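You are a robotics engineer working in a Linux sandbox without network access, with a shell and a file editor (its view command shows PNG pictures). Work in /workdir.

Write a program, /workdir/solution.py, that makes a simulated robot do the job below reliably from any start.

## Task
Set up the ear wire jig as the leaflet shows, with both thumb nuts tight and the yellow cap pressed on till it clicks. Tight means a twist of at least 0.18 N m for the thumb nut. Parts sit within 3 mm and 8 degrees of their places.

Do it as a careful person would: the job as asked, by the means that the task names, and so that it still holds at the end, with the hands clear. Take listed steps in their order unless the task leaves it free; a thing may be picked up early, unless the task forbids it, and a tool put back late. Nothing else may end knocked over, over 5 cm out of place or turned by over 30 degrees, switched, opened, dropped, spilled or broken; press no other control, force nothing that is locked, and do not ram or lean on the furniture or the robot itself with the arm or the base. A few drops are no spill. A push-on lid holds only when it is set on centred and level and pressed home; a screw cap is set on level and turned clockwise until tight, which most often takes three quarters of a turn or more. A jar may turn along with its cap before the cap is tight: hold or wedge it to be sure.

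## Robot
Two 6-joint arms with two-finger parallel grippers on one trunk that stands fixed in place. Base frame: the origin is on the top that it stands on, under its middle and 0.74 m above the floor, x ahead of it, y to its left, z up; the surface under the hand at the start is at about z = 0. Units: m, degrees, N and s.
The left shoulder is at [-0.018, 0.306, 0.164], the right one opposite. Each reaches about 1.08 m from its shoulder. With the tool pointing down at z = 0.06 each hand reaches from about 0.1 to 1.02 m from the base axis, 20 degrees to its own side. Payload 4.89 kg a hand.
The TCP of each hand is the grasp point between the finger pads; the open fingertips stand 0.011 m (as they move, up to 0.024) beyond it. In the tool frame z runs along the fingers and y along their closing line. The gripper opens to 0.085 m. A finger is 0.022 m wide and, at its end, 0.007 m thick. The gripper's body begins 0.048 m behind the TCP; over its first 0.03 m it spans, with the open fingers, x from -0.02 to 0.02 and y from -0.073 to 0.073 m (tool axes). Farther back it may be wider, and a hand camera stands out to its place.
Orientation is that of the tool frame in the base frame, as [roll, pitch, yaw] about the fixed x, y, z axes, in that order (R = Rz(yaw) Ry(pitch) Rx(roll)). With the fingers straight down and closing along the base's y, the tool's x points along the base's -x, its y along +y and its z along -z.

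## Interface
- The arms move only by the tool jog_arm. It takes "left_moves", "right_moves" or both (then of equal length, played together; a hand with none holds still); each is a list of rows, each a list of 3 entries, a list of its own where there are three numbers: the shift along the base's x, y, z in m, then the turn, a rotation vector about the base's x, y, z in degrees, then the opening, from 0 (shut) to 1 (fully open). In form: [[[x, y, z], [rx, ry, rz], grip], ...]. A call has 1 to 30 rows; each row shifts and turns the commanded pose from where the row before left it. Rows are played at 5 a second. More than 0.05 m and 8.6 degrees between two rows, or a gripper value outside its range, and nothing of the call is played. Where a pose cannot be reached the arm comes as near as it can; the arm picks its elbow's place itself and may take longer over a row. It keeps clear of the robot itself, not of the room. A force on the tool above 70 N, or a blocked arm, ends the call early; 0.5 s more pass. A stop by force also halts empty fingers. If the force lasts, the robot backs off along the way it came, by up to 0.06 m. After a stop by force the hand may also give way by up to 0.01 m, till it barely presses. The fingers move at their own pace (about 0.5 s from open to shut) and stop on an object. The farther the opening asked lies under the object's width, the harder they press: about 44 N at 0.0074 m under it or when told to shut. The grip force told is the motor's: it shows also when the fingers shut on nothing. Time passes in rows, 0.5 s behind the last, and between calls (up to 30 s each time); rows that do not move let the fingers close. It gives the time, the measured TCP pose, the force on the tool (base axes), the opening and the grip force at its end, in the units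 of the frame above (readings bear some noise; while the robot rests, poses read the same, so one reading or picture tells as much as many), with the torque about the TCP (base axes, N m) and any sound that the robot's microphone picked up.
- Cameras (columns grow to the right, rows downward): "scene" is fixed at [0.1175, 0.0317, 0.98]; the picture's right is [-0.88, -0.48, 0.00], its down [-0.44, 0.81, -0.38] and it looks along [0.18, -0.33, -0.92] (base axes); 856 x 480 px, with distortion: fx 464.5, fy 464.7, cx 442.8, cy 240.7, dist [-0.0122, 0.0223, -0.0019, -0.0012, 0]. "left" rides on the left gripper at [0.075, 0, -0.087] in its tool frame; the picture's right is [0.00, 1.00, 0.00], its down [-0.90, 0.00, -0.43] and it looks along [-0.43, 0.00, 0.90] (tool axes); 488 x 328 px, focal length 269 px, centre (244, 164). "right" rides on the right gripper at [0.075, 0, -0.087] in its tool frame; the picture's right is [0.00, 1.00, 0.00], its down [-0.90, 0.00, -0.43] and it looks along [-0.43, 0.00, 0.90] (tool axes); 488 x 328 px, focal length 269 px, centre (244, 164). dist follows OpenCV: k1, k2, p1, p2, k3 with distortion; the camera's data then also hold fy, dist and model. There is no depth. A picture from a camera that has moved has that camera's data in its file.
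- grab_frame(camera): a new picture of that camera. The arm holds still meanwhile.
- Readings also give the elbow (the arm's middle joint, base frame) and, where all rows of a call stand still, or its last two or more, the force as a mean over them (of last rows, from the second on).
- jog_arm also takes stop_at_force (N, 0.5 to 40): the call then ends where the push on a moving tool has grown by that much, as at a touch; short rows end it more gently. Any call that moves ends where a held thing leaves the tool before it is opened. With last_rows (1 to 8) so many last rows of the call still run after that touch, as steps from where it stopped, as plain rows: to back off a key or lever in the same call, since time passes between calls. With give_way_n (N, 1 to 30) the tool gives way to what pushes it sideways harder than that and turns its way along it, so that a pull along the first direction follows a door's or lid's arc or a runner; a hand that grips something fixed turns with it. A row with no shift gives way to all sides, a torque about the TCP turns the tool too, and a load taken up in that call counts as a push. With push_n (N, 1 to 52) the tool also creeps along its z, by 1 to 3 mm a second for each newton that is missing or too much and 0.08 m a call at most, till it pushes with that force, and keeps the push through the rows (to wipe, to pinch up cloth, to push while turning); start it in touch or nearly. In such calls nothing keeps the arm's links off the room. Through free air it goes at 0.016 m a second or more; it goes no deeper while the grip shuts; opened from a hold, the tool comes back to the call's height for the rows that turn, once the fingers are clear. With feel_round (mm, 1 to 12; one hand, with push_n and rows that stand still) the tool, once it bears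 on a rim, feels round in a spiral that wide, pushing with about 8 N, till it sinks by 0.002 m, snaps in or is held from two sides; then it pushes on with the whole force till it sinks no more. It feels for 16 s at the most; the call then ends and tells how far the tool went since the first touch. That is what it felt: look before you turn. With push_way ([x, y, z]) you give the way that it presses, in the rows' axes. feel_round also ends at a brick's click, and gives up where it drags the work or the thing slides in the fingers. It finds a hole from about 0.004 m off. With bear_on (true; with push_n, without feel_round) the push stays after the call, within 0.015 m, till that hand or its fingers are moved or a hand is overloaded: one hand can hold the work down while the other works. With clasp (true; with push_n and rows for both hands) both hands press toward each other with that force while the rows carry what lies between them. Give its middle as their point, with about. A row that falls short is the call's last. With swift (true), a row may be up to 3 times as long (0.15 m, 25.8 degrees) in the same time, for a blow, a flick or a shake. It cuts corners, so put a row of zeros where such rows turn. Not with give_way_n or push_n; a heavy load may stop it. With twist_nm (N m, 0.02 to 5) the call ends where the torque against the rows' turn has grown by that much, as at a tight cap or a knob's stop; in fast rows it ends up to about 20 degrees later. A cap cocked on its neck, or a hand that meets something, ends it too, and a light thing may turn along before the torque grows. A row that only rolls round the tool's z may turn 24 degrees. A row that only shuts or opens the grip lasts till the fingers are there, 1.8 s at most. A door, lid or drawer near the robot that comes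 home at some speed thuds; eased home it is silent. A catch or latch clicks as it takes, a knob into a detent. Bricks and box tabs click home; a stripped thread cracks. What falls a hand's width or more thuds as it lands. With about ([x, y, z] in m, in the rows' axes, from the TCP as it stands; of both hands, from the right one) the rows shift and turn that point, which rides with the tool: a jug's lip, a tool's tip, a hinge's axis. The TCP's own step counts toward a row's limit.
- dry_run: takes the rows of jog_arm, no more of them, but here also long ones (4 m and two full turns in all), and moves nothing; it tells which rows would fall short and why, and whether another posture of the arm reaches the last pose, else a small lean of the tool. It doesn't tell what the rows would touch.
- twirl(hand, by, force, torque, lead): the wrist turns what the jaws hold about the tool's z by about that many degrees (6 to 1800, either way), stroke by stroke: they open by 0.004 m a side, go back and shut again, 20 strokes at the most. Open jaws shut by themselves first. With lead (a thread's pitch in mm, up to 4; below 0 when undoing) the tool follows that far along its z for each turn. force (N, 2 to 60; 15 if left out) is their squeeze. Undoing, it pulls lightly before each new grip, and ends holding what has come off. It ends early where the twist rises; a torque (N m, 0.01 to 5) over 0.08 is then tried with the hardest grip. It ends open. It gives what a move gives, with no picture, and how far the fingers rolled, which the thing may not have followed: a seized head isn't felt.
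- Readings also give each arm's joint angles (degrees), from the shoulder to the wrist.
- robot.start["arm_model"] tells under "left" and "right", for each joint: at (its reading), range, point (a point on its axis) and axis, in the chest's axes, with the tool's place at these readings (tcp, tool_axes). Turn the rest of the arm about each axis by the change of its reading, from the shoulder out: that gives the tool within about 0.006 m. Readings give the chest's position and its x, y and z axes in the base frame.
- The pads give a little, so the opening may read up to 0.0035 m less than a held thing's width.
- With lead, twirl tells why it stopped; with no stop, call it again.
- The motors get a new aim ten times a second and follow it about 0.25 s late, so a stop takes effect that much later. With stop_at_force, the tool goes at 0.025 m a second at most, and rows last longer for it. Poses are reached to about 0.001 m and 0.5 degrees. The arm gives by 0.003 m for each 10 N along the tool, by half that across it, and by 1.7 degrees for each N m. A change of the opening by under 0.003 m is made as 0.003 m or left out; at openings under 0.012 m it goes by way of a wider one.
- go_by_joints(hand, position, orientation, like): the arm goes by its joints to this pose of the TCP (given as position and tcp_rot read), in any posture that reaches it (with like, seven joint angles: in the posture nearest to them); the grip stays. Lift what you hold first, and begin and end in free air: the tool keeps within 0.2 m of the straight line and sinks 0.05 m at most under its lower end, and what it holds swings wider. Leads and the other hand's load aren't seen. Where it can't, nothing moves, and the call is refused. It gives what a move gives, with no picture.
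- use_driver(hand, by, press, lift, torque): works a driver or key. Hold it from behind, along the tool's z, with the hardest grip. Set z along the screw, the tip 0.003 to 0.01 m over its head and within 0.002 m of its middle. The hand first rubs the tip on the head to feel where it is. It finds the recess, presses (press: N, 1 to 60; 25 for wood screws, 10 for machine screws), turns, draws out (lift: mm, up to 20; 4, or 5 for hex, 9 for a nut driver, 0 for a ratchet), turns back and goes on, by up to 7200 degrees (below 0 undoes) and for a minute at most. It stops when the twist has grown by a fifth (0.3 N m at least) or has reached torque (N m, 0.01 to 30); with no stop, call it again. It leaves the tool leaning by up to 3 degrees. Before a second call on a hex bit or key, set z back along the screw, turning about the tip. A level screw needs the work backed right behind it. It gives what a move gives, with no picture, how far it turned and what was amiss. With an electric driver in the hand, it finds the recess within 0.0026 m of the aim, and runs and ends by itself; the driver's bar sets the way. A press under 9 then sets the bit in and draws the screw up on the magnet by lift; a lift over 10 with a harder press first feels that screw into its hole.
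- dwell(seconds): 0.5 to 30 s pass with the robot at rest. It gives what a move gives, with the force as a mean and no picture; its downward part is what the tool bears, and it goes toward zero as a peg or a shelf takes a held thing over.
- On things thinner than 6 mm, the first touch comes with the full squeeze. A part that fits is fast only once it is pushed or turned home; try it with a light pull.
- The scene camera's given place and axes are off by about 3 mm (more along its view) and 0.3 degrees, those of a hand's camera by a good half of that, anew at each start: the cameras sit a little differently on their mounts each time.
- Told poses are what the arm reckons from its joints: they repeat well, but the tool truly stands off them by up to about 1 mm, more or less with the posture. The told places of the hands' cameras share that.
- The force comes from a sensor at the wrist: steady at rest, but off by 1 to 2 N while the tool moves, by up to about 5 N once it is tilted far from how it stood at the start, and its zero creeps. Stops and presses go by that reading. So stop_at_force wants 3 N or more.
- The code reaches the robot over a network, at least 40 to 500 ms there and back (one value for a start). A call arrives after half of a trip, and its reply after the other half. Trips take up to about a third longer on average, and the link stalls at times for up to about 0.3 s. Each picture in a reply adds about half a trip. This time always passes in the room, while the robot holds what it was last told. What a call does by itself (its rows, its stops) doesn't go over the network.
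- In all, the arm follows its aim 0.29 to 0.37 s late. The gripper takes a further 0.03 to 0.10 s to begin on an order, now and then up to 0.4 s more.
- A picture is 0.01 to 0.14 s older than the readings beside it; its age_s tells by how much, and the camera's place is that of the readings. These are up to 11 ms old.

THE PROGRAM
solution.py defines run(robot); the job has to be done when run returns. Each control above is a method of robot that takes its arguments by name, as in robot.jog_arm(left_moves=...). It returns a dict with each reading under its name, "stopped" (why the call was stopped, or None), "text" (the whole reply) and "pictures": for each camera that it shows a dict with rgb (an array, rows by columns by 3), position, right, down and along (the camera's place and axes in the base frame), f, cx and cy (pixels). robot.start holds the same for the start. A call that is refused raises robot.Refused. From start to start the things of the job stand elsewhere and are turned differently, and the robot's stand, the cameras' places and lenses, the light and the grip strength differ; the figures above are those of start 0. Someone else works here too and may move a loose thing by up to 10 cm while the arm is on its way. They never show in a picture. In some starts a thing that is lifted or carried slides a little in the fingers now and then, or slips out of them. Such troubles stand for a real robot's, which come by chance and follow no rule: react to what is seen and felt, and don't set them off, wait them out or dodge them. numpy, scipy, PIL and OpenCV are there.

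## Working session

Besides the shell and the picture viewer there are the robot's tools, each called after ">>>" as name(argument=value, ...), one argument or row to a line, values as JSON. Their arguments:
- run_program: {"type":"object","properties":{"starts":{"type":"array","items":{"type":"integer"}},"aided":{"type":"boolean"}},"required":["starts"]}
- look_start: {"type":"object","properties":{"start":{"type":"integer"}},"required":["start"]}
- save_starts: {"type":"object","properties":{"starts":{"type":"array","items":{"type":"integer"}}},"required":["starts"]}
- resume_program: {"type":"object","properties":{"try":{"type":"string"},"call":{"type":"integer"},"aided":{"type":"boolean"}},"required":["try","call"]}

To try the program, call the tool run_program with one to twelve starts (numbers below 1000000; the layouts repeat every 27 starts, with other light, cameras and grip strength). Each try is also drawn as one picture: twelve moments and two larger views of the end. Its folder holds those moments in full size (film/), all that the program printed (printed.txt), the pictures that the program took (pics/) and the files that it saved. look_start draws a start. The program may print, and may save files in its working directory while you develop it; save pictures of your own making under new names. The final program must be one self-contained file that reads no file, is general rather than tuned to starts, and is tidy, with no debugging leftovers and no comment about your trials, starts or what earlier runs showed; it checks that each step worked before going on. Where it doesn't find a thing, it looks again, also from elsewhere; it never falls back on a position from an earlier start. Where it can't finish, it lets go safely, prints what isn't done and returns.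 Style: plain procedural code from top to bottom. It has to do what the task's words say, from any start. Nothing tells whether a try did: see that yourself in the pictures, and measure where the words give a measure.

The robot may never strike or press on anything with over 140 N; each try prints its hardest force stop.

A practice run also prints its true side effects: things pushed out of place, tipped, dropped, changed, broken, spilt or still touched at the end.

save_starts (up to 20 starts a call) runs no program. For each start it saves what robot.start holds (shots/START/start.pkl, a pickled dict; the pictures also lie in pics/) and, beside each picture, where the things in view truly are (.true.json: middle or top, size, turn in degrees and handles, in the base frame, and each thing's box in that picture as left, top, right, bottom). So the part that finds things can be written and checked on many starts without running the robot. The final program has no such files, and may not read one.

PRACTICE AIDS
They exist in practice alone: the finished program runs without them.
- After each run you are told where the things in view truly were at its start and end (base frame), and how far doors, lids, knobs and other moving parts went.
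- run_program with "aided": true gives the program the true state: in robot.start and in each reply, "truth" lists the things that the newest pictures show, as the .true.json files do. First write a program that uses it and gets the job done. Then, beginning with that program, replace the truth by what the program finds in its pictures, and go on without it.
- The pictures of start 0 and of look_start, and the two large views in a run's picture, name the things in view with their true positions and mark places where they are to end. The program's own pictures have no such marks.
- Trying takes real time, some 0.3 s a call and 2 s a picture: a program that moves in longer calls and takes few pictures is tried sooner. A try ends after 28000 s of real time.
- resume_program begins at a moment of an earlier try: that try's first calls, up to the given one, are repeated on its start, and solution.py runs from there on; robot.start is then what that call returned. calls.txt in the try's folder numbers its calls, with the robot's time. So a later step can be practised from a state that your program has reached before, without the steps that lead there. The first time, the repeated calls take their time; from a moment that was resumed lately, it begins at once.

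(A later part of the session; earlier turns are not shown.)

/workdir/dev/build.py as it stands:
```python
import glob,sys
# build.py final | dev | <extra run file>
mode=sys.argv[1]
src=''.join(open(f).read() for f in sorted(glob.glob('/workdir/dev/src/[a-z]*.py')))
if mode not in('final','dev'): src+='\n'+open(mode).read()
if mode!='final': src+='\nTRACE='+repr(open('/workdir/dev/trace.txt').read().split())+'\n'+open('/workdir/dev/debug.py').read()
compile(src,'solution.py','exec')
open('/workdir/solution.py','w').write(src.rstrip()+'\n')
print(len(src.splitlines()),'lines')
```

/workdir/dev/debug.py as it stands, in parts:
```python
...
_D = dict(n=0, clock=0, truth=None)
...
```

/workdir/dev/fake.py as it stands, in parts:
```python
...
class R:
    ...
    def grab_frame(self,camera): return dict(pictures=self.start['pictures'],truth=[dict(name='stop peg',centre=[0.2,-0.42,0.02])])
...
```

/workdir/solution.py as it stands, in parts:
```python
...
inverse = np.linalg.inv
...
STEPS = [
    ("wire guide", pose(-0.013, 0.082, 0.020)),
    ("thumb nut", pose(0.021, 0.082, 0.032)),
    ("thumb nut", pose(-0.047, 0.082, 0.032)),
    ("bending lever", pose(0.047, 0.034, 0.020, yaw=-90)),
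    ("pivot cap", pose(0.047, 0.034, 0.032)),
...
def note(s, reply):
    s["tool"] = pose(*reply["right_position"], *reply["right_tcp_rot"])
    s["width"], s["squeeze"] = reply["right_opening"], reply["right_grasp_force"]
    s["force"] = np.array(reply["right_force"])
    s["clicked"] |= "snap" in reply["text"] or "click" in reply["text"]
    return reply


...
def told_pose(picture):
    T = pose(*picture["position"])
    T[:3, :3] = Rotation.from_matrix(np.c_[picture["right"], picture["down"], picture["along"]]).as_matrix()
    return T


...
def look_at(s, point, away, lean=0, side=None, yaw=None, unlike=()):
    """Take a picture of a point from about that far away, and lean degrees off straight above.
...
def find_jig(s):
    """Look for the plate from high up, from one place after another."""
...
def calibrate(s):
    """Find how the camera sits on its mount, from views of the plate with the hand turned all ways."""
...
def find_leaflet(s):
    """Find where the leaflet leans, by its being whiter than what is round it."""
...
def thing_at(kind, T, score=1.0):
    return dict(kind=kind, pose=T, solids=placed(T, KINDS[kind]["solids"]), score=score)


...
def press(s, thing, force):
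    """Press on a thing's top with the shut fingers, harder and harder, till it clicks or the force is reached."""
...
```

>>> run_program(
  starts=[282,283,284,285,286,287,288,289,290,291,292,298],
)

```text
start 282: the program ran to its end; ended at 1292 s after 587 calls; force stops 0; side effects: none; picture: runs/061_start282/film.png
truly, at the start (base frame, m): large former middle [0.462, -0.48, 0.017], turned 144.0 degrees; stop peg middle [0.327, -0.115, 0.017], turned -136.0 degrees; stop peg middle [0.367, -0.422, 0.017], turned 20.0 degrees; wire guide middle [0.435, -0.161, 0.006], turned -98.0 degrees; bending lever middle [0.452, -0.351, 0.013], turned -107.0 degrees; nylon roller middle [0.201, -0.081, 0.007], turned 55.0 degrees; thumb nut middle [0.139, -0.296, 0.008], turned -42.0 degrees; thumb nut middle [0.476, -0.102, 0.008], turned -82.0 degrees; pivot cap middle [0.195, -0.266, 0.008], turned 52.0 degrees; leaflet middle [0.615, -0.31, 0.133], turned -89.0 degrees; ladybird head middle [0.427, 0.125, 0.006], turned -90.0 degrees; ladybird eye middle [0.491, 0.106, 0.007], turned 90.0 degrees; right wing case middle [0.312, 0.137, 0.006], turned -90.0 degrees; ladybird eye middle [0.491, 0.156, 0.007], turned 90.0 degrees; ladybird spot middle [0.491, 0.208, 0.007], turned 90.0 degrees; ladybird collar middle [0.426, 0.23, 0.006], turned -90.0 degrees
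truly, at the end (base frame, m): large former middle [0.304, -0.314, 0.023], turned 99.0 degrees; small former middle [0.338, -0.28, 0.023], turned -66.0 degrees; stop peg middle [0.338, -0.348, 0.023], turned -76.0 degrees; stop peg middle [0.304, -0.245, 0.023], turned -172.0 degrees; stop peg middle [0.305, -0.347, 0.023], turned 20.0 degrees; wire guide middle [0.317, -0.198, 0.026], turned -90.0 degrees; bending lever middle [0.377, -0.322, 0.033], turned -90.0 degrees; nylon roller middle [0.377, -0.291, 0.039], turned 10.0 degrees; thumb nut middle [0.283, -0.198, 0.039], turned 23.0 degrees; thumb nut middle [0.351, -0.198, 0.039], turned -79.0 degrees; pivot cap middle [0.377, -0.246, 0.041], turned 83.0 degrees; leaflet middle [0.63, 0.43, 0.133], turned -90.0 degrees; leaf plaque middle [0.373, 0.43, 0.018], turned -90.0 degrees; leaflet middle [0.615, -0.31, 0.133], turned -89.0 degrees
A thumb nut is tightened to 0.39 N m.
A thumb nut is tightened to 0.39 N m.
The jig is set up.

start 283: the program ran to its end; ended at 1557 s after 623 calls; force stops 0; side effects: none; picture: runs/061_start283/film.png
truly, at the start (base frame, m): large former middle [0.418, -0.766, 0.017], turned 164.0 degrees; small former middle [0.457, -0.584, 0.017], turned -13.0 degrees; stop peg middle [0.361, -0.793, 0.017], turned 77.0 degrees; stop peg middle [0.441, -0.491, 0.017], turned 138.0 degrees; stop peg middle [0.242, -0.631, 0.006], turned 92.0 degrees; wire guide middle [0.29, -0.227, 0.006], turned 85.0 degrees; bending lever middle [0.223, -0.366, 0.013], turned -107.0 degrees; nylon roller middle [0.422, -0.189, 0.007], turned 152.0 degrees; thumb nut middle [0.426, -0.3, 0.008], turned 116.0 degrees; thumb nut middle [0.445, -0.413, 0.008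], turned 68.0 degrees; pivot cap middle [0.151, -0.144, 0.008], turned 122.0 degrees; ladybird head middle [0.427, -0.025, 0.006], turned -90.0 degrees; right wing case middle [0.312, -0.013, 0.006], turned -90.0 degrees; ladybird eye middle [0.491, -0.044, 0.007], turned 90.0 degrees; ladybird eye middle [0.491, 0.006, 0.007], turned 90.0 degrees; ladybird collar middle [0.426, 0.08, 0.006], turned -90.0 degrees
truly, at the end (base frame, m): large former middle [0.304, -0.464, 0.023], turned 180.0 degrees; small former middle [0.338, -0.43, 0.023], turned 2.0 degrees; stop peg middle [0.338, -0.498, 0.023], turned 17.0 degrees; stop peg middle [0.304, -0.396, 0.023], turned 138.0 degrees; stop peg middle [0.304, -0.498, 0.023], turned -4.0 degrees; wire guide middle [0.317, -0.348, 0.026], turned 90.0 degrees; bending lever middle [0.376, -0.473, 0.033], turned -90.0 degrees; nylon roller middle [0.376, -0.442, 0.039], turned 112.0 degrees; thumb nut middle [0.351, -0.348, 0.04], turned 107.0 degrees; thumb nut middle [0.283, -0.348, 0.039], turned 59.0 degrees; pivot cap middle [0.377, -0.396, 0.04], turned 63.0 degrees; ladybird leg middle [0.444, 0.511, 0.005], turned 0.0 degrees; ladybird feeler middle [0.456, 0.452, 0.005], turned 0.0 degrees; ladybird leg middle [0.444, 0.558, 0.005], turned 0.0 degrees; ladybird feeler middle [0.366, 0.452, 0.005], turned 0.0 degrees; ladybird leg middle [0.334, 0.511, 0.005], turned 0.0 degrees
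A thumb nut is tightened to 0.32 N m.
A thumb nut is tightened to 0.33 N m.
The jig is set up.

start 284: the program ran to its end; ended at 1179 s after 539 calls; force stops 0; side effects: none; picture: runs/061_start284/film.png
truly, at the start (base frame, m): large former middle [0.464, -0.513, 0.017], turned -4.0 degrees; small former middle [0.257, -0.606, 0.017], turned -42.0 degrees; stop peg middle [0.126, -0.244, 0.017], turned 68.0 degrees; stop peg middle [0.489, -0.632, 0.017], turned -48.0 degrees; wire guide middle [0.073, 0.078, 0.006], turned -95.0 degrees; bending lever middle [0.393, -0.432, 0.013], turned 173.0 degrees; nylon roller middle [0.313, 0.054, 0.007], turned 76.0 degrees; thumb nut middle [0.221, -0.136, 0.008], turned 139.0 degrees; thumb nut middle [0.21, -0.215, 0.008], turned 88.0 degrees; pivot cap middle [0.232, 0.035, 0.008], turned 44.0 degrees; leaflet middle [0.605, -0.341, 0.133], turned -88.0 degrees; ladybird eye middle [0.491, 0.106, 0.007], turned 90.0 degrees; ladybird head middle [0.427, 0.125, 0.006], turned -90.0 degrees; ladybird eye middle [0.491, 0.156, 0.007], turned 90.0 degrees; right wing case middle [0.312, 0.137, 0.006], turned -90.0 degrees
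truly, at the end (base frame, m): large former middle [0.305, -0.314, 0.023], turned -49.0 degrees; small former middle [0.338, -0.28, 0.023], turned -103.0 degrees; stop peg middle [0.305, -0.348, 0.023], turned 83.0 degrees; stop peg middle [0.304, -0.246, 0.023], turned -42.0 degrees; stop peg middle [0.339, -0.348, 0.023], turned -138.0 degrees; wire guide middle [0.318, -0.198, 0.026], turned -90.0 degrees; bending lever middle [0.377, -0.322, 0.033], turned -90.0 degrees; nylon roller middle [0.377, -0.29, 0.039], turned 30.0 degrees; thumb nut middle [0.351, -0.198, 0.039], turned 125.0 degrees; thumb nut middle [0.283, -0.198, 0.039], turned 69.0 degrees; pivot cap middle [0.377, -0.246, 0.04], turned -2.0 degrees; leaflet middle [0.63, 0.43, 0.133], turned -90.0 degrees; ladybird feeler middle [0.456, 0.602, 0.005], turned 0.0 degrees; leaflet middle [0.605, -0.341, 0.133], turned -88.0 degrees
A thumb nut is tightened to 0.40 N m.
A thumb nut is tightened to 0.40 N m.
The jig is set up.

start 285: the program ran to its end; ended at 1606 s after 655 calls; force stops 0; side effects: none; picture: runs/061_start285/film.png
truly, at the start (base frame, m): large former middle [0.365, -0.692, 0.017], turned 91.0 degrees; stop peg middle [0.437, -0.457, 0.017], turned 69.0 degrees; stop peg middle [0.436, -0.562, 0.017], turned 52.0 degrees; stop peg middle [0.361, -0.576, 0.006], turned 86.0 degrees; wire guide middle [0.235, -0.183, 0.006], turned -13.0 degrees; bending lever middle [0.391, -0.379, 0.013], turned -93.0 degrees; nylon roller middle [0.38, -0.174, 0.007], turned -129.0 degrees; thumb nut middle [0.319, -0.207, 0.008], turned 48.0 degrees; thumb nut middle [0.428, -0.19, 0.008], turned -161.0 degrees; pivot cap middle [0.131, -0.262, 0.008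], turned -55.0 degrees; ladybird eye middle [0.441, 0.006, 0.007], turned 90.0 degrees; ladybird eye middle [0.441, 0.056, 0.007], turned 90.0 degrees; ladybird head middle [0.377, 0.025, 0.006], turned -90.0 degrees; ladybird spot middle [0.441, 0.108, 0.007], turned 90.0 degrees; ladybird collar middle [0.376, 0.13, 0.006], turned -90.0 degrees; ladybird spot middle [0.441, 0.16, 0.007], turned 90.0 degrees
truly, at the end (base frame, m): large former middle [0.255, -0.414, 0.023], turned -109.0 degrees; small former middle [0.288, -0.38, 0.023], turned -83.0 degrees; stop peg middle [0.254, -0.346, 0.023], turned 39.0 degrees; stop peg middle [0.288, -0.448, 0.023], turned 36.0 degrees; stop peg middle [0.254, -0.448, 0.023], turned 86.0 degrees; wire guide middle [0.267, -0.298, 0.026], turned -90.0 degrees; bending lever middle [0.328, -0.422, 0.033], turned -90.0 degrees; nylon roller middle [0.328, -0.391, 0.039], turned -173.0 degrees; thumb nut middle [0.233, -0.298, 0.039], turned 23.0 degrees; thumb nut middle [0.301, -0.298, 0.039], turned -171.0 degrees; pivot cap middle [0.327, -0.346, 0.04], turned -26.0 degrees; leaflet middle [0.58, 0.33, 0.133], turned -90.0 degrees; leaflet middle [0.568, -0.306, 0.133], turned -88.0 degrees
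A thumb nut is tightened to 0.35 N m.
A thumb nut is tightened to 0.34 N m.
The jig is set up.

start 286: the program ran to its end; ended at 1283 s after 623 calls; force stops 0; side effects: none; picture: runs/061_start286/film.png
truly, at the start (base frame, m): large former middle [0.43, -0.339, 0.017], turned -92.0 degrees; small former middle [0.382, -0.427, 0.017], turned -177.0 degrees; stop peg middle [0.414, -0.605, 0.017], turned 102.0 degrees; wire guide middle [0.391, 0.031, 0.006], turned 175.0 degrees; bending lever middle [0.461, -0.289, 0.013], turned -90.0 degrees; nylon roller middle [0.294, -0.091, 0.007], turned -137.0 degrees; thumb nut middle [0.435, -0.109, 0.008], turned -134.0 degrees; thumb nut middle [0.214, -0.335, 0.008], turned -164.0 degrees; pivot cap middle [0.349, -0.086, 0.008], turned -134.0 degrees; leaflet middle [0.595, -0.34, 0.133], turned -93.0 degrees; ladybird eye middle [0.491, 0.106, 0.007], turned 90.0 degrees; ladybird head middle [0.427, 0.125, 0.006], turned -90.0 degrees; ladybird eye middle [0.491, 0.156, 0.007], turned 90.0 degrees; right wing case middle [0.312, 0.137, 0.006], turned -90.0 degrees; ladybird spot middle [0.491, 0.208, 0.007], turned 90.0 degrees; ladybird collar middle [0.426, 0.23, 0.006], turned -90.0 degrees
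truly, at the end (base frame, m): large former middle [0.304, -0.314, 0.023], turned 115.0 degrees; small former middle [0.338, -0.28, 0.023], turned -146.0 degrees; stop peg middle [0.304, -0.348, 0.023], turned 102.0 degrees; stop peg middle [0.304, -0.245, 0.023], turned -57.0 degrees; stop peg middle [0.338, -0.348, 0.023], turned 34.0 degrees; wire guide middle [0.317, -0.198, 0.026], turned 90.0 degrees; bending lever middle [0.377, -0.322, 0.033], turned -90.0 degrees; nylon roller middle [0.377, -0.29, 0.039], turned -167.0 degrees; thumb nut middle [0.283, -0.198, 0.039], turned -146.0 degrees; thumb nut middle [0.351, -0.198, 0.039], turned 166.0 degrees; pivot cap middle [0.377, -0.246, 0.04], turned -163.0 degrees; leaflet middle [0.63, 0.43, 0.133], turned -90.0 degrees; leaflet middle [0.595, -0.34, 0.133], turned -93.0 degrees
Trying the wire guide again: the wire guide is no longer where it was.
A thumb nut is tightened to 0.40 N m.
A thumb nut is tightened to 0.40 N m.
The jig is set up.

start 287: the program ran to its end; ended at 1154 s after 545 calls; force stops 0; side effects: none; picture: runs/061_start287/film.png
truly, at the start (base frame, m): large former middle [0.455, -0.83, 0.017], turned -3.0 degrees; small former middle [0.493, -0.596, 0.017], turned -105.0 degrees; stop peg middle [0.482, -0.516, 0.017], turned -85.0 degrees; stop peg middle [0.218, -0.595, 0.017], turned 24.0 degrees; wire guide middle [0.433, -0.203, 0.006], turned 156.0 degrees; bending lever middle [0.443, -0.481, 0.013], turned -92.0 degrees; nylon roller middle [0.458, -0.317, 0.007], turned 112.0 degrees; thumb nut middle [0.396, -0.305, 0.008], turned -46.0 degrees; thumb nut middle [0.194, -0.53, 0.008], turned 152.0 degrees; pivot cap middle [0.136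, -0.304, 0.008], turned -6.0 degrees; ladybird eye middle [0.491, -0.044, 0.007], turned 90.0 degrees; ladybird eye middle [0.491, -0.094, 0.007], turned 90.0 degrees; ladybird head middle [0.427, -0.075, 0.006], turned -90.0 degrees; ladybird spot middle [0.491, 0.008, 0.007], turned 90.0 degrees; ladybird collar middle [0.426, 0.03, 0.006], turned -90.0 degrees; ladybird spot middle [0.491, 0.06, 0.007], turned 90.0 degrees
truly, at the end (base frame, m): large former middle [0.305, -0.513, 0.023], turned 13.0 degrees; small former middle [0.338, -0.48, 0.023], turned -106.0 degrees; stop peg middle [0.304, -0.548, 0.023], turned -115.0 degrees; stop peg middle [0.338, -0.547, 0.023], turned -126.0 degrees; stop peg middle [0.304, -0.446, 0.023], turned -51.0 degrees; wire guide middle [0.317, -0.398, 0.026], turned 90.0 degrees; bending lever middle [0.377, -0.522, 0.033], turned -90.0 degrees; nylon roller middle [0.377, -0.491, 0.039], turned 81.0 degrees; thumb nut middle [0.283, -0.398, 0.039], turned -149.0 degrees; thumb nut middle [0.351, -0.398, 0.039], turned 158.0 degrees; pivot cap middle [0.377, -0.446, 0.04], turned 9.0 degrees; ladybird feeler middle [0.456, 0.402, 0.005], turned 0.0 degrees; right wing case middle [0.312, -0.063, 0.006], turned -90.0 degrees; ladybird head middle [0.427, -0.075, 0.006], turned -90.0 degrees
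A thumb nut is tightened to 0.40 N m.
A thumb nut is tightened to 0.40 N m.
The jig is set up.

start 288: the program ran to its end; ended at 1206 s after 612 calls; force stops 0; side effects: none; picture: runs/061_start288/film.png
truly, at the start (base frame, m): large former middle [0.452, -0.859, 0.017], turned -5.0 degrees; small former middle [0.121, -0.788, 0.017], turned 147.0 degrees; stop peg middle [0.347, -0.945, 0.017], turned -132.0 degrees; stop peg middle [0.206, -0.652, 0.017], turned -28.0 degrees; stop peg middle [0.217, -0.686, 0.017], turned 167.0 degrees; wire guide middle [0.227, -0.392, 0.006], turned 84.0 degrees; bending lever middle [0.427, -0.64, 0.013], turned -96.0 degrees; nylon roller middle [0.439, -0.508, 0.007], turned 30.0 degrees; thumb nut middle [0.191, -0.162, 0.008], turned 31.0 degrees; thumb nut middle [0.368, -0.391, 0.008], turned -66.0 degrees; pivot cap middle [0.247, -0.344, 0.008], turned -62.0 degrees; ladybird collar middle [0.427, -0.07, 0.006], turned -90.0 degrees; left wing case middle [0.312, -0.067, 0.006], turned -90.0 degrees; ladybird spot middle [0.491, -0.04, 0.007], turned 90.0 degrees; ladybird spot middle [0.491, -0.092, 0.007], turned 90.0 degrees; right wing case middle [0.312, -0.163, 0.006], turned -90.0 degrees
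truly, at the end (base frame, m): large former middle [0.304, -0.614, 0.023], turned -5.0 degrees; small former middle [0.338, -0.58, 0.023], turned 87.0 degrees; stop peg middle [0.305, -0.546, 0.023], turned 153.0 degrees; stop peg middle [0.338, -0.648, 0.023], turned 2.0 degrees; stop peg middle [0.304, -0.648, 0.023], turned -177.0 degrees; wire guide middle [0.318, -0.498, 0.026], turned 90.0 degrees; bending lever middle [0.377, -0.623, 0.033], turned -90.0 degrees; nylon roller middle [0.377, -0.591, 0.039], turned 25.0 degrees; thumb nut middle [0.283, -0.498, 0.039], turned -80.0 degrees; thumb nut middle [0.351, -0.498, 0.039], turned -124.0 degrees; pivot cap middle [0.377, -0.546, 0.04], turned -31.0 degrees; right wing case middle [0.312, -0.163, 0.006], turned -90.0 degrees; ladybird head middle [0.427, -0.175, 0.006], turned -90.0 degrees; left wing case middle [0.312, -0.067, 0.006], turned -90.0 degrees; ladybird eye middle [0.491, -0.194, 0.007], turned 90.0 degrees
Trying the thumb nut again: the fingers did not close on the thumb nut.
A thumb nut is tightened to 0.40 N m.
A thumb nut is tightened to 0.40 N m.
The jig is set up.

start 289: the program ran to its end; ended at 1433 s after 678 calls; force stops 0; side effects: none; picture: runs/061_start289/film.png
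truly, at the start (base frame, m): large former middle [0.32, -0.69, 0.017], turned 116.0 degrees; small former middle [0.235, -0.651, 0.011], turned 106.0 degrees; stop peg middle [0.368, -0.651, 0.017], turned -32.0 degrees; stop peg middle [0.23, -0.267, 0.006], turned 91.0 degrees; stop peg middle [0.195, -0.361, 0.017], turned -95.0 degrees; wire guide middle [0.182, -0.081, 0.006], turned -161.0 degrees; bending lever middle [0.462, -0.274, 0.013], turned -86.0 degrees; nylon roller middle [0.451, -0.021, 0.007], turned 160.0 degrees; thumb nut middle [0.391, -0.18, 0.008], turned 161.0 degrees; thumb nut middle [0.422, -0.112, 0.008], turned -34.0 degrees; pivot cap middle [0.175, -0.178, 0.008], turned 11.0 degrees; ladybird eye middle [0.491, 0.056, 0.007], turned 90.0 degrees; ladybird head middle [0.427, 0.075, 0.006], turned -90.0 degrees; ladybird eye middle [0.491, 0.106, 0.007], turned 90.0 degrees; ladybird spot middle [0.491, 0.158, 0.007], turned 90.0 degrees; right wing case middle [0.312, 0.087, 0.006], turned -90.0 degrees
truly, at the end (base frame, m): large former middle [0.305, -0.364, 0.023], turned 66.0 degrees; small former middle [0.338, -0.33, 0.023], turned -117.0 degrees; stop peg middle [0.338, -0.398, 0.023], turned -47.0 degrees; stop peg middle [0.305, -0.398, 0.023], turned 170.0 degrees; stop peg middle [0.304, -0.296, 0.023], turned -95.0 degrees; wire guide middle [0.317, -0.248, 0.026], turned 90.0 degrees; bending lever middle [0.377, -0.373, 0.033], turned -90.0 degrees; nylon roller middle [0.378, -0.341, 0.039], turned 114.0 degrees; thumb nut middle [0.351, -0.248, 0.039], turned 147.0 degrees; thumb nut middle [0.283, -0.248, 0.039], turned -63.0 degrees; pivot cap middle [0.377, -0.296, 0.04], turned -18.0 degrees; leaflet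 middle [0.63, 0.38, 0.133], turned -90.0 degrees; leaf plaque middle [0.373, 0.38, 0.018], turned -90.0 degrees; leaflet middle [0.613, -0.288, 0.133], turned -93.0 degrees
A thumb nut is tightened to 0.40 N m.
A thumb nut is tightened to 0.40 N m.
Trying the large former again: stopped in row 2 (right hand): the held thing left the tool; the commanded pose is now the measured one.
The jig is set up.

start 290: the program ran to its end; ended at 1567 s after 740 calls; force stops 0; side effects: none; picture: runs/061_start290/film.png
truly, at the start (base frame, m): large former middle [0.168, -0.312, 0.017], turned 84.0 degrees; small former middle [0.416, -0.561, 0.011], turned -90.0 degrees; stop peg middle [0.448, -0.344, 0.017], turned -130.0 degrees; stop peg middle [0.344, -0.634, 0.017], turned 31.0 degrees; stop peg middle [0.438, -0.453, 0.017], turned -7.0 degrees; wire guide middle [0.352, -0.109, 0.006], turned -1.0 degrees; bending lever middle [0.416, 0.031, 0.013], turned 176.0 degrees; nylon roller middle [0.168, -0.258, 0.007], turned 144.0 degrees; thumb nut middle [0.244, -0.014, 0.008], turned -64.0 degrees; thumb nut middle [0.408, -0.067, 0.008], turned -36.0 degrees; pivot cap middle [0.08, 0.003, 0.008], turned 93.0 degrees; ladybird head middle [0.427, 0.125, 0.006], turned -90.0 degrees; ladybird eye middle [0.491, 0.106, 0.007], turned 90.0 degrees; right wing case middle [0.312, 0.137, 0.006], turned -90.0 degrees; leaflet middle [0.592, -0.303, 0.133], turned -91.0 degrees; ladybird eye middle [0.491, 0.156, 0.007], turned 90.0 degrees
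truly, at the end (base frame, m): large former middle [0.304, -0.314, 0.023], turned 98.0 degrees; small former middle [0.338, -0.28, 0.023], turned -27.0 degrees; stop peg middle [0.339, -0.348, 0.023], turned -161.0 degrees; stop peg middle [0.304, -0.245, 0.023], turned -45.0 degrees; stop peg middle [0.305, -0.348, 0.023], turned -22.0 degrees; wire guide middle [0.318, -0.198, 0.026], turned -90.0 degrees; bending lever middle [0.378, -0.323, 0.033], turned -90.0 degrees; nylon roller middle [0.378, -0.291, 0.039], turned 174.0 degrees; thumb nut middle [0.283, -0.198, 0.039], turned -111.0 degrees; thumb nut middle [0.351, -0.198, 0.04], turned -43.0 degrees; pivot cap middle [0.377, -0.246, 0.04], turned -132.0 degrees; leaflet middle [0.63, 0.43, 0.133], turned -90.0 degrees; leaf plaque middle [0.373, 0.43, 0.018], turned -90.0 degrees; leaflet middle [0.592, -0.303, 0.133], turned -91.0 degrees
A thumb nut is tightened to 0.40 N m.
Trying the thumb nut again: stopped in row 8 (right hand): the held thing left the tool; the commanded pose is now the measured one.
A thumb nut is tightened to 0.40 N m.
Trying the small former again: stopped in row 9 (right hand): the held thing left the tool; the commanded pose is now the measured one.
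The jig is set up.

start 291: the program ran to its end; ended at 1507 s after 696 calls; force stops 0; side effects: none; picture: runs/061_start291/film.png
truly, at the start (base frame, m): large former middle [0.406, -0.776, 0.017], turned -40.0 degrees; small former middle [0.18, -0.808, 0.017], turned -111.0 degrees; stop peg middle [0.319, -0.629, 0.007], turned -40.0 degrees; stop peg middle [0.113, -0.553, 0.017], turned 96.0 degrees; stop peg middle [0.456, -0.598, 0.017], turned 16.0 degrees; wire guide middle [0.375, -0.167, 0.006], turned -176.0 degrees; bending lever middle [0.415, -0.641, 0.014], turned -93.0 degrees; nylon roller middle [0.495, -0.295, 0.007], turned -98.0 degrees; thumb nut middle [0.057, -0.167, 0.008], turned 41.0 degrees; pivot cap middle [0.279, -0.154, 0.008], turned 130.0 degrees; ladybird eye middle [0.491, -0.044, 0.007], turned 90.0 degrees; ladybird spot middle [0.491, 0.008, 0.007], turned 90.0 degrees; ladybird eye middle [0.491, -0.094, 0.007], turned 90.0 degrees; ladybird head middle [0.427, -0.075, 0.006], turned -90.0 degrees; ladybird collar middle [0.426, 0.03, 0.006], turned -90.0 degrees; ladybird spot middle [0.491, 0.06, 0.007], turned 90.0 degrees
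truly, at the end (base frame, m): large former middle [0.305, -0.514, 0.023], turned -25.0 degrees; small former middle [0.338, -0.48, 0.023], turned 175.0 degrees; stop peg middle [0.338, -0.548, 0.023], turned -139.0 degrees; stop peg middle [0.304, -0.548, 0.023], turned 37.0 degrees; stop peg middle [0.304, -0.446, 0.023], turned 16.0 degrees; wire guide middle [0.317, -0.398, 0.026], turned 90.0 degrees; bending lever middle [0.377, -0.522, 0.033], turned -90.0 degrees; nylon roller middle [0.378, -0.491, 0.039], turned -128.0 degrees; thumb nut middle [0.283, -0.398, 0.039], turned -32.0 degrees; thumb nut middle [0.351, -0.398, 0.039], turned 6.0 degrees; pivot cap middle [0.377, -0.446, 0.04], turned 69.0 degrees; ladybird leg middle [0.444, 0.508, 0.005], turned 0.0 degrees; ladybird leg middle [0.444, 0.461, 0.005], turned 0.0 degrees; ladybird leg middle [0.334, 0.508, 0.005], turned 0.0 degrees; ladybird leg middle [0.334, 0.461, 0.005], turned 0.0 degrees; ladybird feeler middle [0.456, 0.402, 0.005], turned 0.0 degrees
A thumb nut is tightened to 0.40 N m.
A thumb nut is tightened to 0.40 N m.
Trying the bending lever again: the fingers met something on the way to the bending lever.
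The jig is set up.

start 292: the program ran to its end; ended at 1599 s after 698 calls; force stops 0; side effects: none; picture: runs/061_start292/film.png
truly, at the start (base frame, m): large former middle [0.39, -0.826, 0.017], turned -153.0 degrees; small former middle [0.15, -0.734, 0.017], turned 132.0 degrees; stop peg middle [0.353, -0.78, 0.017], turned 84.0 degrees; stop peg middle [0.322, -0.97, 0.017], turned 169.0 degrees; stop peg middle [0.192, -0.759, 0.017], turned 19.0 degrees; wire guide middle [0.397, -0.479, 0.006], turned 11.0 degrees; bending lever middle [0.413, -0.674, 0.013], turned -101.0 degrees; thumb nut middle [0.102, -0.716, 0.008], turned 1.0 degrees; thumb nut middle [0.237, -0.287, 0.008], turned 130.0 degrees; pivot cap middle [0.296, -0.339, 0.008], turned 13.0 degrees; leaflet middle [0.58, 0.08, 0.133], turned -90.0 degrees; ladybird spot middle [0.441, -0.09, 0.007], turned 90.0 degrees; ladybird spot middle [0.441, -0.142, 0.007], turned 90.0 degrees; ladybird collar middle [0.376, -0.12, 0.006], turned -90.0 degrees; ladybird eye middle [0.441, -0.194, 0.007], turned 90.0 degrees; leaf plaque middle [0.323, 0.08, 0.018], turned -90.0 degrees
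truly, at the end (base frame, m): large former middle [0.254, -0.664, 0.023], turned -168.0 degrees; small former middle [0.288, -0.63, 0.023], turned 153.0 degrees; stop peg middle [0.254, -0.596, 0.023], turned 83.0 degrees; stop peg middle [0.288, -0.698, 0.023], turned 173.0 degrees; wire guide middle [0.267, -0.548, 0.026], turned -90.0 degrees; bending lever middle [0.327, -0.672, 0.033], turned -90.0 degrees; nylon roller middle [0.327, -0.64, 0.039], turned -150.0 degrees; thumb nut middle [0.301, -0.548, 0.039], turned 48.0 degrees; thumb nut middle [0.233, -0.548, 0.039], turned 111.0 degrees; pivot cap middle [0.327, -0.596, 0.041], turned 58.0 degrees; right wing case middle [0.262, -0.213, 0.006], turned -90.0 degrees; ladybird head middle [0.377, -0.225, 0.006], turned -90.0 degrees; left wing case middle [0.262, -0.117, 0.006], turned -90.0 degrees; ladybird eye middle [0.441, -0.244, 0.007], turned 90.0 degrees; ladybird eye middle [0.441, -0.194, 0.007], turned 90.0 degrees; ladybird collar middle [0.376, -0.12, 0.006], turned -90.0 degrees
A thumb nut is tightened to 0.40 N m.
A thumb nut is tightened to 0.40 N m.
Trying the bending lever again: the bending lever did not come along.
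Trying the stop peg again: the stop peg did not come along.
The jig is set up.

start 298: the program ran to its end; ended at 1517 s after 731 calls; force stops 0; side effects: none; picture: runs/061_start298/film.png
truly, at the start (base frame, m): large former middle [0.288, -0.473, 0.017], turned 175.0 degrees; small former middle [0.255, -0.608, 0.017], turned 121.0 degrees; stop peg middle [0.41, -0.548, 0.017], turned -63.0 degrees; stop peg middle [0.341, -0.469, 0.006], turned 0.0 degrees; stop peg middle [0.544, -0.591, 0.017], turned 135.0 degrees; wire guide middle [0.314, -0.12, 0.006], turned 79.0 degrees; bending lever middle [0.433, -0.374, 0.013], turned -85.0 degrees; nylon roller middle [0.487, -0.094, 0.007], turned -156.0 degrees; thumb nut middle [0.47, -0.197, 0.008], turned 164.0 degrees; thumb nut middle [0.44, -0.15, 0.008], turned -178.0 degrees; pivot cap middle [0.216, -0.235, 0.008], turned 107.0 degrees; ladybird eye middle [0.491, 0.056, 0.007], turned 90.0 degrees; ladybird head middle [0.427, 0.075, 0.006], turned -90.0 degrees; ladybird eye middle [0.491, 0.106, 0.007], turned 90.0 degrees; ladybird spot middle [0.491, 0.158, 0.007], turned 90.0 degrees; right wing case middle [0.312, 0.087, 0.006], turned -90.0 degrees
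truly, at the end (base frame, m): large former middle [0.304, -0.364, 0.023], turned 96.0 degrees; small former middle [0.339, -0.33, 0.023], turned 61.0 degrees; stop peg middle [0.338, -0.398, 0.023], turned -48.0 degrees; stop peg middle [0.304, -0.398, 0.023], turned -5.0 degrees; stop peg middle [0.304, -0.296, 0.023], turned 165.0 degrees; wire guide middle [0.318, -0.248, 0.026], turned 90.0 degrees; bending lever middle [0.378, -0.372, 0.033], turned -90.0 degrees; nylon roller middle [0.378, -0.34, 0.039], turned 173.0 degrees; thumb nut middle [0.351, -0.248, 0.039], turned 159.0 degrees; thumb nut middle [0.283, -0.248, 0.039], turned 146.0 degrees; pivot cap middle [0.377, -0.296, 0.04], turned 139.0 degrees; leaflet middle [0.63, 0.38, 0.133], turned -90.0 degrees; leaflet middle [0.619, -0.316, 0.133], turned -88.0 degrees
A thumb nut is tightened to 0.37 N m.
A thumb nut is tightened to 0.37 N m.
Trying the bending lever again: the stop peg cannot be got at.
Trying the pivot cap again: the fingers did not close on the pivot cap.
The jig is set up.
```

```bash
cd /workdir; cat > dev/probe.py <<'E'
def tell(tag):
    tr=_D['truth']; tr = tr if isinstance(tr,list) else tr.get('things') or sum([x['things'] if isinstance(x,dict) else x for x in tr.values()],[])
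    print(tag, [(t['name'], t['centre'], t['tilt'], t['foot_top_z']) for t in tr if t['name'] in ('pivot cap','bending lever') or (tag=='before' and t['name']=='stop peg')])
def run(robot):
    s = dict(robot=robot, room=[], leaflet=[], fixtures=[], loose=[], strangers=[], hunches=[], seated=[],
             barred=[], tried=[], held=None, clicked=False, opening=0, mount=np.eye(4), turns=itertools.count())
    note(s, robot.dwell(seconds=0.5))
    s["aim"], s["camera"] = s["tool"], inverse(s["tool"]) @ told_pose(robot.grab_frame(camera='right')["pictures"]["right"])
    find_jig(s); find_leaflet(s)
    s['seated'] = [thing_at(kind, s['jig'] @ T) for kind, T in STEPS]
    calibrate(s)
    s['seated'] = [thing_at(kind, s['jig'] @ T) for kind, T in STEPS]
    look_at(s, s['jig'][:3,3], .28); tell('before')
    cap = s['seated'].pop(4); s['clicked'] = False
    press(s, cap, 60); print('clicked now:', s['clicked'])
    look_at(s, s['jig'][:3,3], .28); tell('after')
E
python dev/build.py dev/probe.py
```

```text
2068 lines
```

>>> resume_program(
  try="061_start282",
  call=587,
  aided=true,
)

```text
start 282: the program ran to its end; ended at 1365 s after 50 calls; force stops 0; side effects: none; picture: runs/062_start282/film.png
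truly, at the start (base frame, m): large former middle [0.462, -0.48, 0.017], turned 144.0 degrees; stop peg middle [0.327, -0.115, 0.017], turned -136.0 degrees; stop peg middle [0.367, -0.422, 0.017], turned 20.0 degrees; wire guide middle [0.435, -0.161, 0.006], turned -98.0 degrees; bending lever middle [0.452, -0.351, 0.013], turned -107.0 degrees; nylon roller middle [0.201, -0.081, 0.007], turned 55.0 degrees; thumb nut middle [0.139, -0.296, 0.008], turned -42.0 degrees; thumb nut middle [0.476, -0.102, 0.008], turned -82.0 degrees; pivot cap middle [0.195, -0.266, 0.008], turned 52.0 degrees; leaflet middle [0.615, -0.31, 0.133], turned -89.0 degrees; ladybird head middle [0.427, 0.125, 0.006], turned -90.0 degrees; ladybird eye middle [0.491, 0.106, 0.007], turned 90.0 degrees; right wing case middle [0.312, 0.137, 0.006], turned -90.0 degrees; ladybird eye middle [0.491, 0.156, 0.007], turned 90.0 degrees; ladybird spot middle [0.491, 0.208, 0.007], turned 90.0 degrees; ladybird collar middle [0.426, 0.23, 0.006], turned -90.0 degrees
truly, at the end (base frame, m): large former middle [0.304, -0.314, 0.023], turned 99.0 degrees; small former middle [0.338, -0.28, 0.023], turned -66.0 degrees; stop peg middle [0.338, -0.348, 0.023], turned -76.0 degrees; stop peg middle [0.304, -0.245, 0.023], turned -172.0 degrees; stop peg middle [0.305, -0.347, 0.023], turned 20.0 degrees; wire guide middle [0.317, -0.198, 0.026], turned -90.0 degrees; bending lever middle [0.377, -0.322, 0.033], turned -90.0 degrees; nylon roller middle [0.377, -0.291, 0.039], turned 10.0 degrees; thumb nut middle [0.283, -0.198, 0.039], turned 23.0 degrees; thumb nut middle [0.351, -0.198, 0.039], turned -79.0 degrees; pivot cap middle [0.377, -0.246, 0.041], turned 83.0 degrees; leaflet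 middle [0.615, -0.31, 0.133], turned -89.0 degrees; leaflet middle [0.63, 0.43, 0.133], turned -90.0 degrees; ladybird head middle [0.427, 0.125, 0.006], turned -90.0 degrees; ladybird eye middle [0.491, 0.106, 0.007], turned 90.0 degrees; right wing case middle [0.312, 0.137, 0.006], turned -90.0 degrees
before [('stop peg', [0.338, -0.348, 0.023], 0, [0.007, 0.04]), ('stop peg', [0.304, -0.245, 0.023], 0, [0.007, 0.04]), ('stop peg', [0.305, -0.347, 0.023], 0, [0.007, 0.04]), ('bending lever', [0.377, -0.322, 0.033], 0, [0.02, 0.046]), ('pivot cap', [0.377, -0.246, 0.041], 0, [0.034, 0.049])]
clicked now: False
after [('bending lever', [0.377, -0.322, 0.033], 0, [0.02, 0.046]), ('pivot cap', [0.377, -0.246, 0.041], 0, [0.034, 0.049])]
```

>>> resume_program(
  try="061_start292",
  call=698,
  aided=true,
)

```text
start 292: the program ran to its end; ended at 1674 s after 51 calls; force stops 0; side effects: none; picture: runs/063_start292/film.png
truly, at the start (base frame, m): large former middle [0.39, -0.826, 0.017], turned -153.0 degrees; small former middle [0.15, -0.734, 0.017], turned 132.0 degrees; stop peg middle [0.353, -0.78, 0.017], turned 84.0 degrees; stop peg middle [0.322, -0.97, 0.017], turned 169.0 degrees; stop peg middle [0.192, -0.759, 0.017], turned 19.0 degrees; wire guide middle [0.397, -0.479, 0.006], turned 11.0 degrees; bending lever middle [0.413, -0.674, 0.013], turned -101.0 degrees; thumb nut middle [0.102, -0.716, 0.008], turned 1.0 degrees; thumb nut middle [0.237, -0.287, 0.008], turned 130.0 degrees; pivot cap middle [0.296, -0.339, 0.008], turned 13.0 degrees; leaflet middle [0.58, 0.08, 0.133], turned -90.0 degrees; ladybird spot middle [0.441, -0.09, 0.007], turned 90.0 degrees; ladybird spot middle [0.441, -0.142,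 0.007], turned 90.0 degrees; ladybird collar middle [0.376, -0.12, 0.006], turned -90.0 degrees; ladybird eye middle [0.441, -0.194, 0.007], turned 90.0 degrees; leaf plaque middle [0.323, 0.08, 0.018], turned -90.0 degrees
truly, at the end (base frame, m): large former middle [0.254, -0.664, 0.023], turned -168.0 degrees; small former middle [0.288, -0.63, 0.023], turned 153.0 degrees; stop peg middle [0.254, -0.596, 0.023], turned 83.0 degrees; stop peg middle [0.288, -0.698, 0.023], turned 173.0 degrees; stop peg middle [0.254, -0.698, 0.023], turned 34.0 degrees; wire guide middle [0.267, -0.548, 0.026], turned -90.0 degrees; bending lever middle [0.327, -0.672, 0.033], turned -90.0 degrees; nylon roller middle [0.327, -0.64, 0.039], turned -150.0 degrees; thumb nut middle [0.301, -0.548, 0.039], turned 48.0 degrees; pivot cap middle [0.327, -0.596, 0.041], turned 58.0 degrees; leaflet middle [0.573, -0.675, 0.133], turned -88.0 degrees; right wing case middle [0.262, -0.213, 0.006], turned -90.0 degrees; ladybird head middle [0.377, -0.225, 0.006], turned -90.0 degrees; ladybird eye middle [0.441, -0.244, 0.007], turned 90.0 degrees; ladybird leg middle [0.394, 0.358, 0.005], turned 0.0 degrees
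before [('stop peg', [0.254, -0.596, 0.023], 0, [0.007, 0.04]), ('stop peg', [0.288, -0.698, 0.023], 0, [0.007, 0.04]), ('stop peg', [0.254, -0.698, 0.023], 0, [0.007, 0.04]), ('bending lever', [0.327, -0.672, 0.033], 0, [0.02, 0.046]), ('pivot cap', [0.327, -0.596, 0.041], 0, [0.034, 0.049])]
clicked now: False
after [('bending lever', [0.327, -0.672, 0.033], 0, [0.02, 0.046]), ('pivot cap', [0.327, -0.596, 0.041], 0, [0.034, 0.049])]
```

```bash
cd /workdir && ls runs | tail -30 && cat dev/probe.py && ls runs/062_start282 && cat runs/062_start282/printed.txt | tail -30
```

```text
056_start270
056_start271
056_start272
056_start273
056_start274
056_start275
056_start276
056_start277
056_start278
056_start279
056_start280
056_start281
057_start280
058_start272
059_start272
060_start280
061_start282
061_start283
061_start284
061_start285
061_start286
061_start287
061_start288
061_start289
061_start290
061_start291
061_start292
061_start298
062_start282
063_start292
def tell(tag):
    tr=_D['truth']; tr = tr if isinstance(tr,list) else tr.get('things') or sum([x['things'] if isinstance(x,dict) else x for x in tr.values()],[])
    print(tag, [(t['name'], t['centre'], t['tilt'], t['foot_top_z']) for t in tr if t['name'] in ('pivot cap','bending lever') or (tag=='before' and t['name']=='stop peg')])
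def run(robot):
    s = dict(robot=robot, room=[], leaflet=[], fixtures=[], loose=[], strangers=[], hunches=[], seated=[],
             barred=[], tried=[], held=None, clicked=False, opening=0, mount=np.eye(4), turns=itertools.count())
    note(s, robot.dwell(seconds=0.5))
    s["aim"], s["camera"] = s["tool"], inverse(s["tool"]) @ told_pose(robot.grab_frame(camera='right')["pictures"]["right"])
    find_jig(s); find_leaflet(s)
    s['seated'] = [thing_at(kind, s['jig'] @ T) for kind, T in STEPS]
    calibrate(s)
    s['seated'] = [thing_at(kind, s['jig'] @ T) for kind, T in STEPS]
    look_at(s, s['jig'][:3,3], .28); tell('before')
    cap = s['seated'].pop(4); s['clicked'] = False
    press(s, cap, 60); print('clicked now:', s['clicked'])
    look_at(s, s['jig'][:3,3], .28); tell('after')
calls.txt
film
film.png
log.txt
pics
printed.txt
solution.py
views.pkl
before [('stop peg', [0.338, -0.348, 0.023], 0, [0.007, 0.04]), ('stop peg', [0.304, -0.245, 0.023], 0, [0.007, 0.04]), ('stop peg', [0.305, -0.347, 0.023], 0, [0.007, 0.04]), ('bending lever', [0.377, -0.322, 0.033], 0, [0.02, 0.046]), ('pivot cap', [0.377, -0.246, 0.041], 0, [0.034, 0.049])]
clicked now: False
after [('bending lever', [0.377, -0.322, 0.033], 0, [0.02, 0.046]), ('pivot cap', [0.377, -0.246, 0.041], 0, [0.034, 0.049])]
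```

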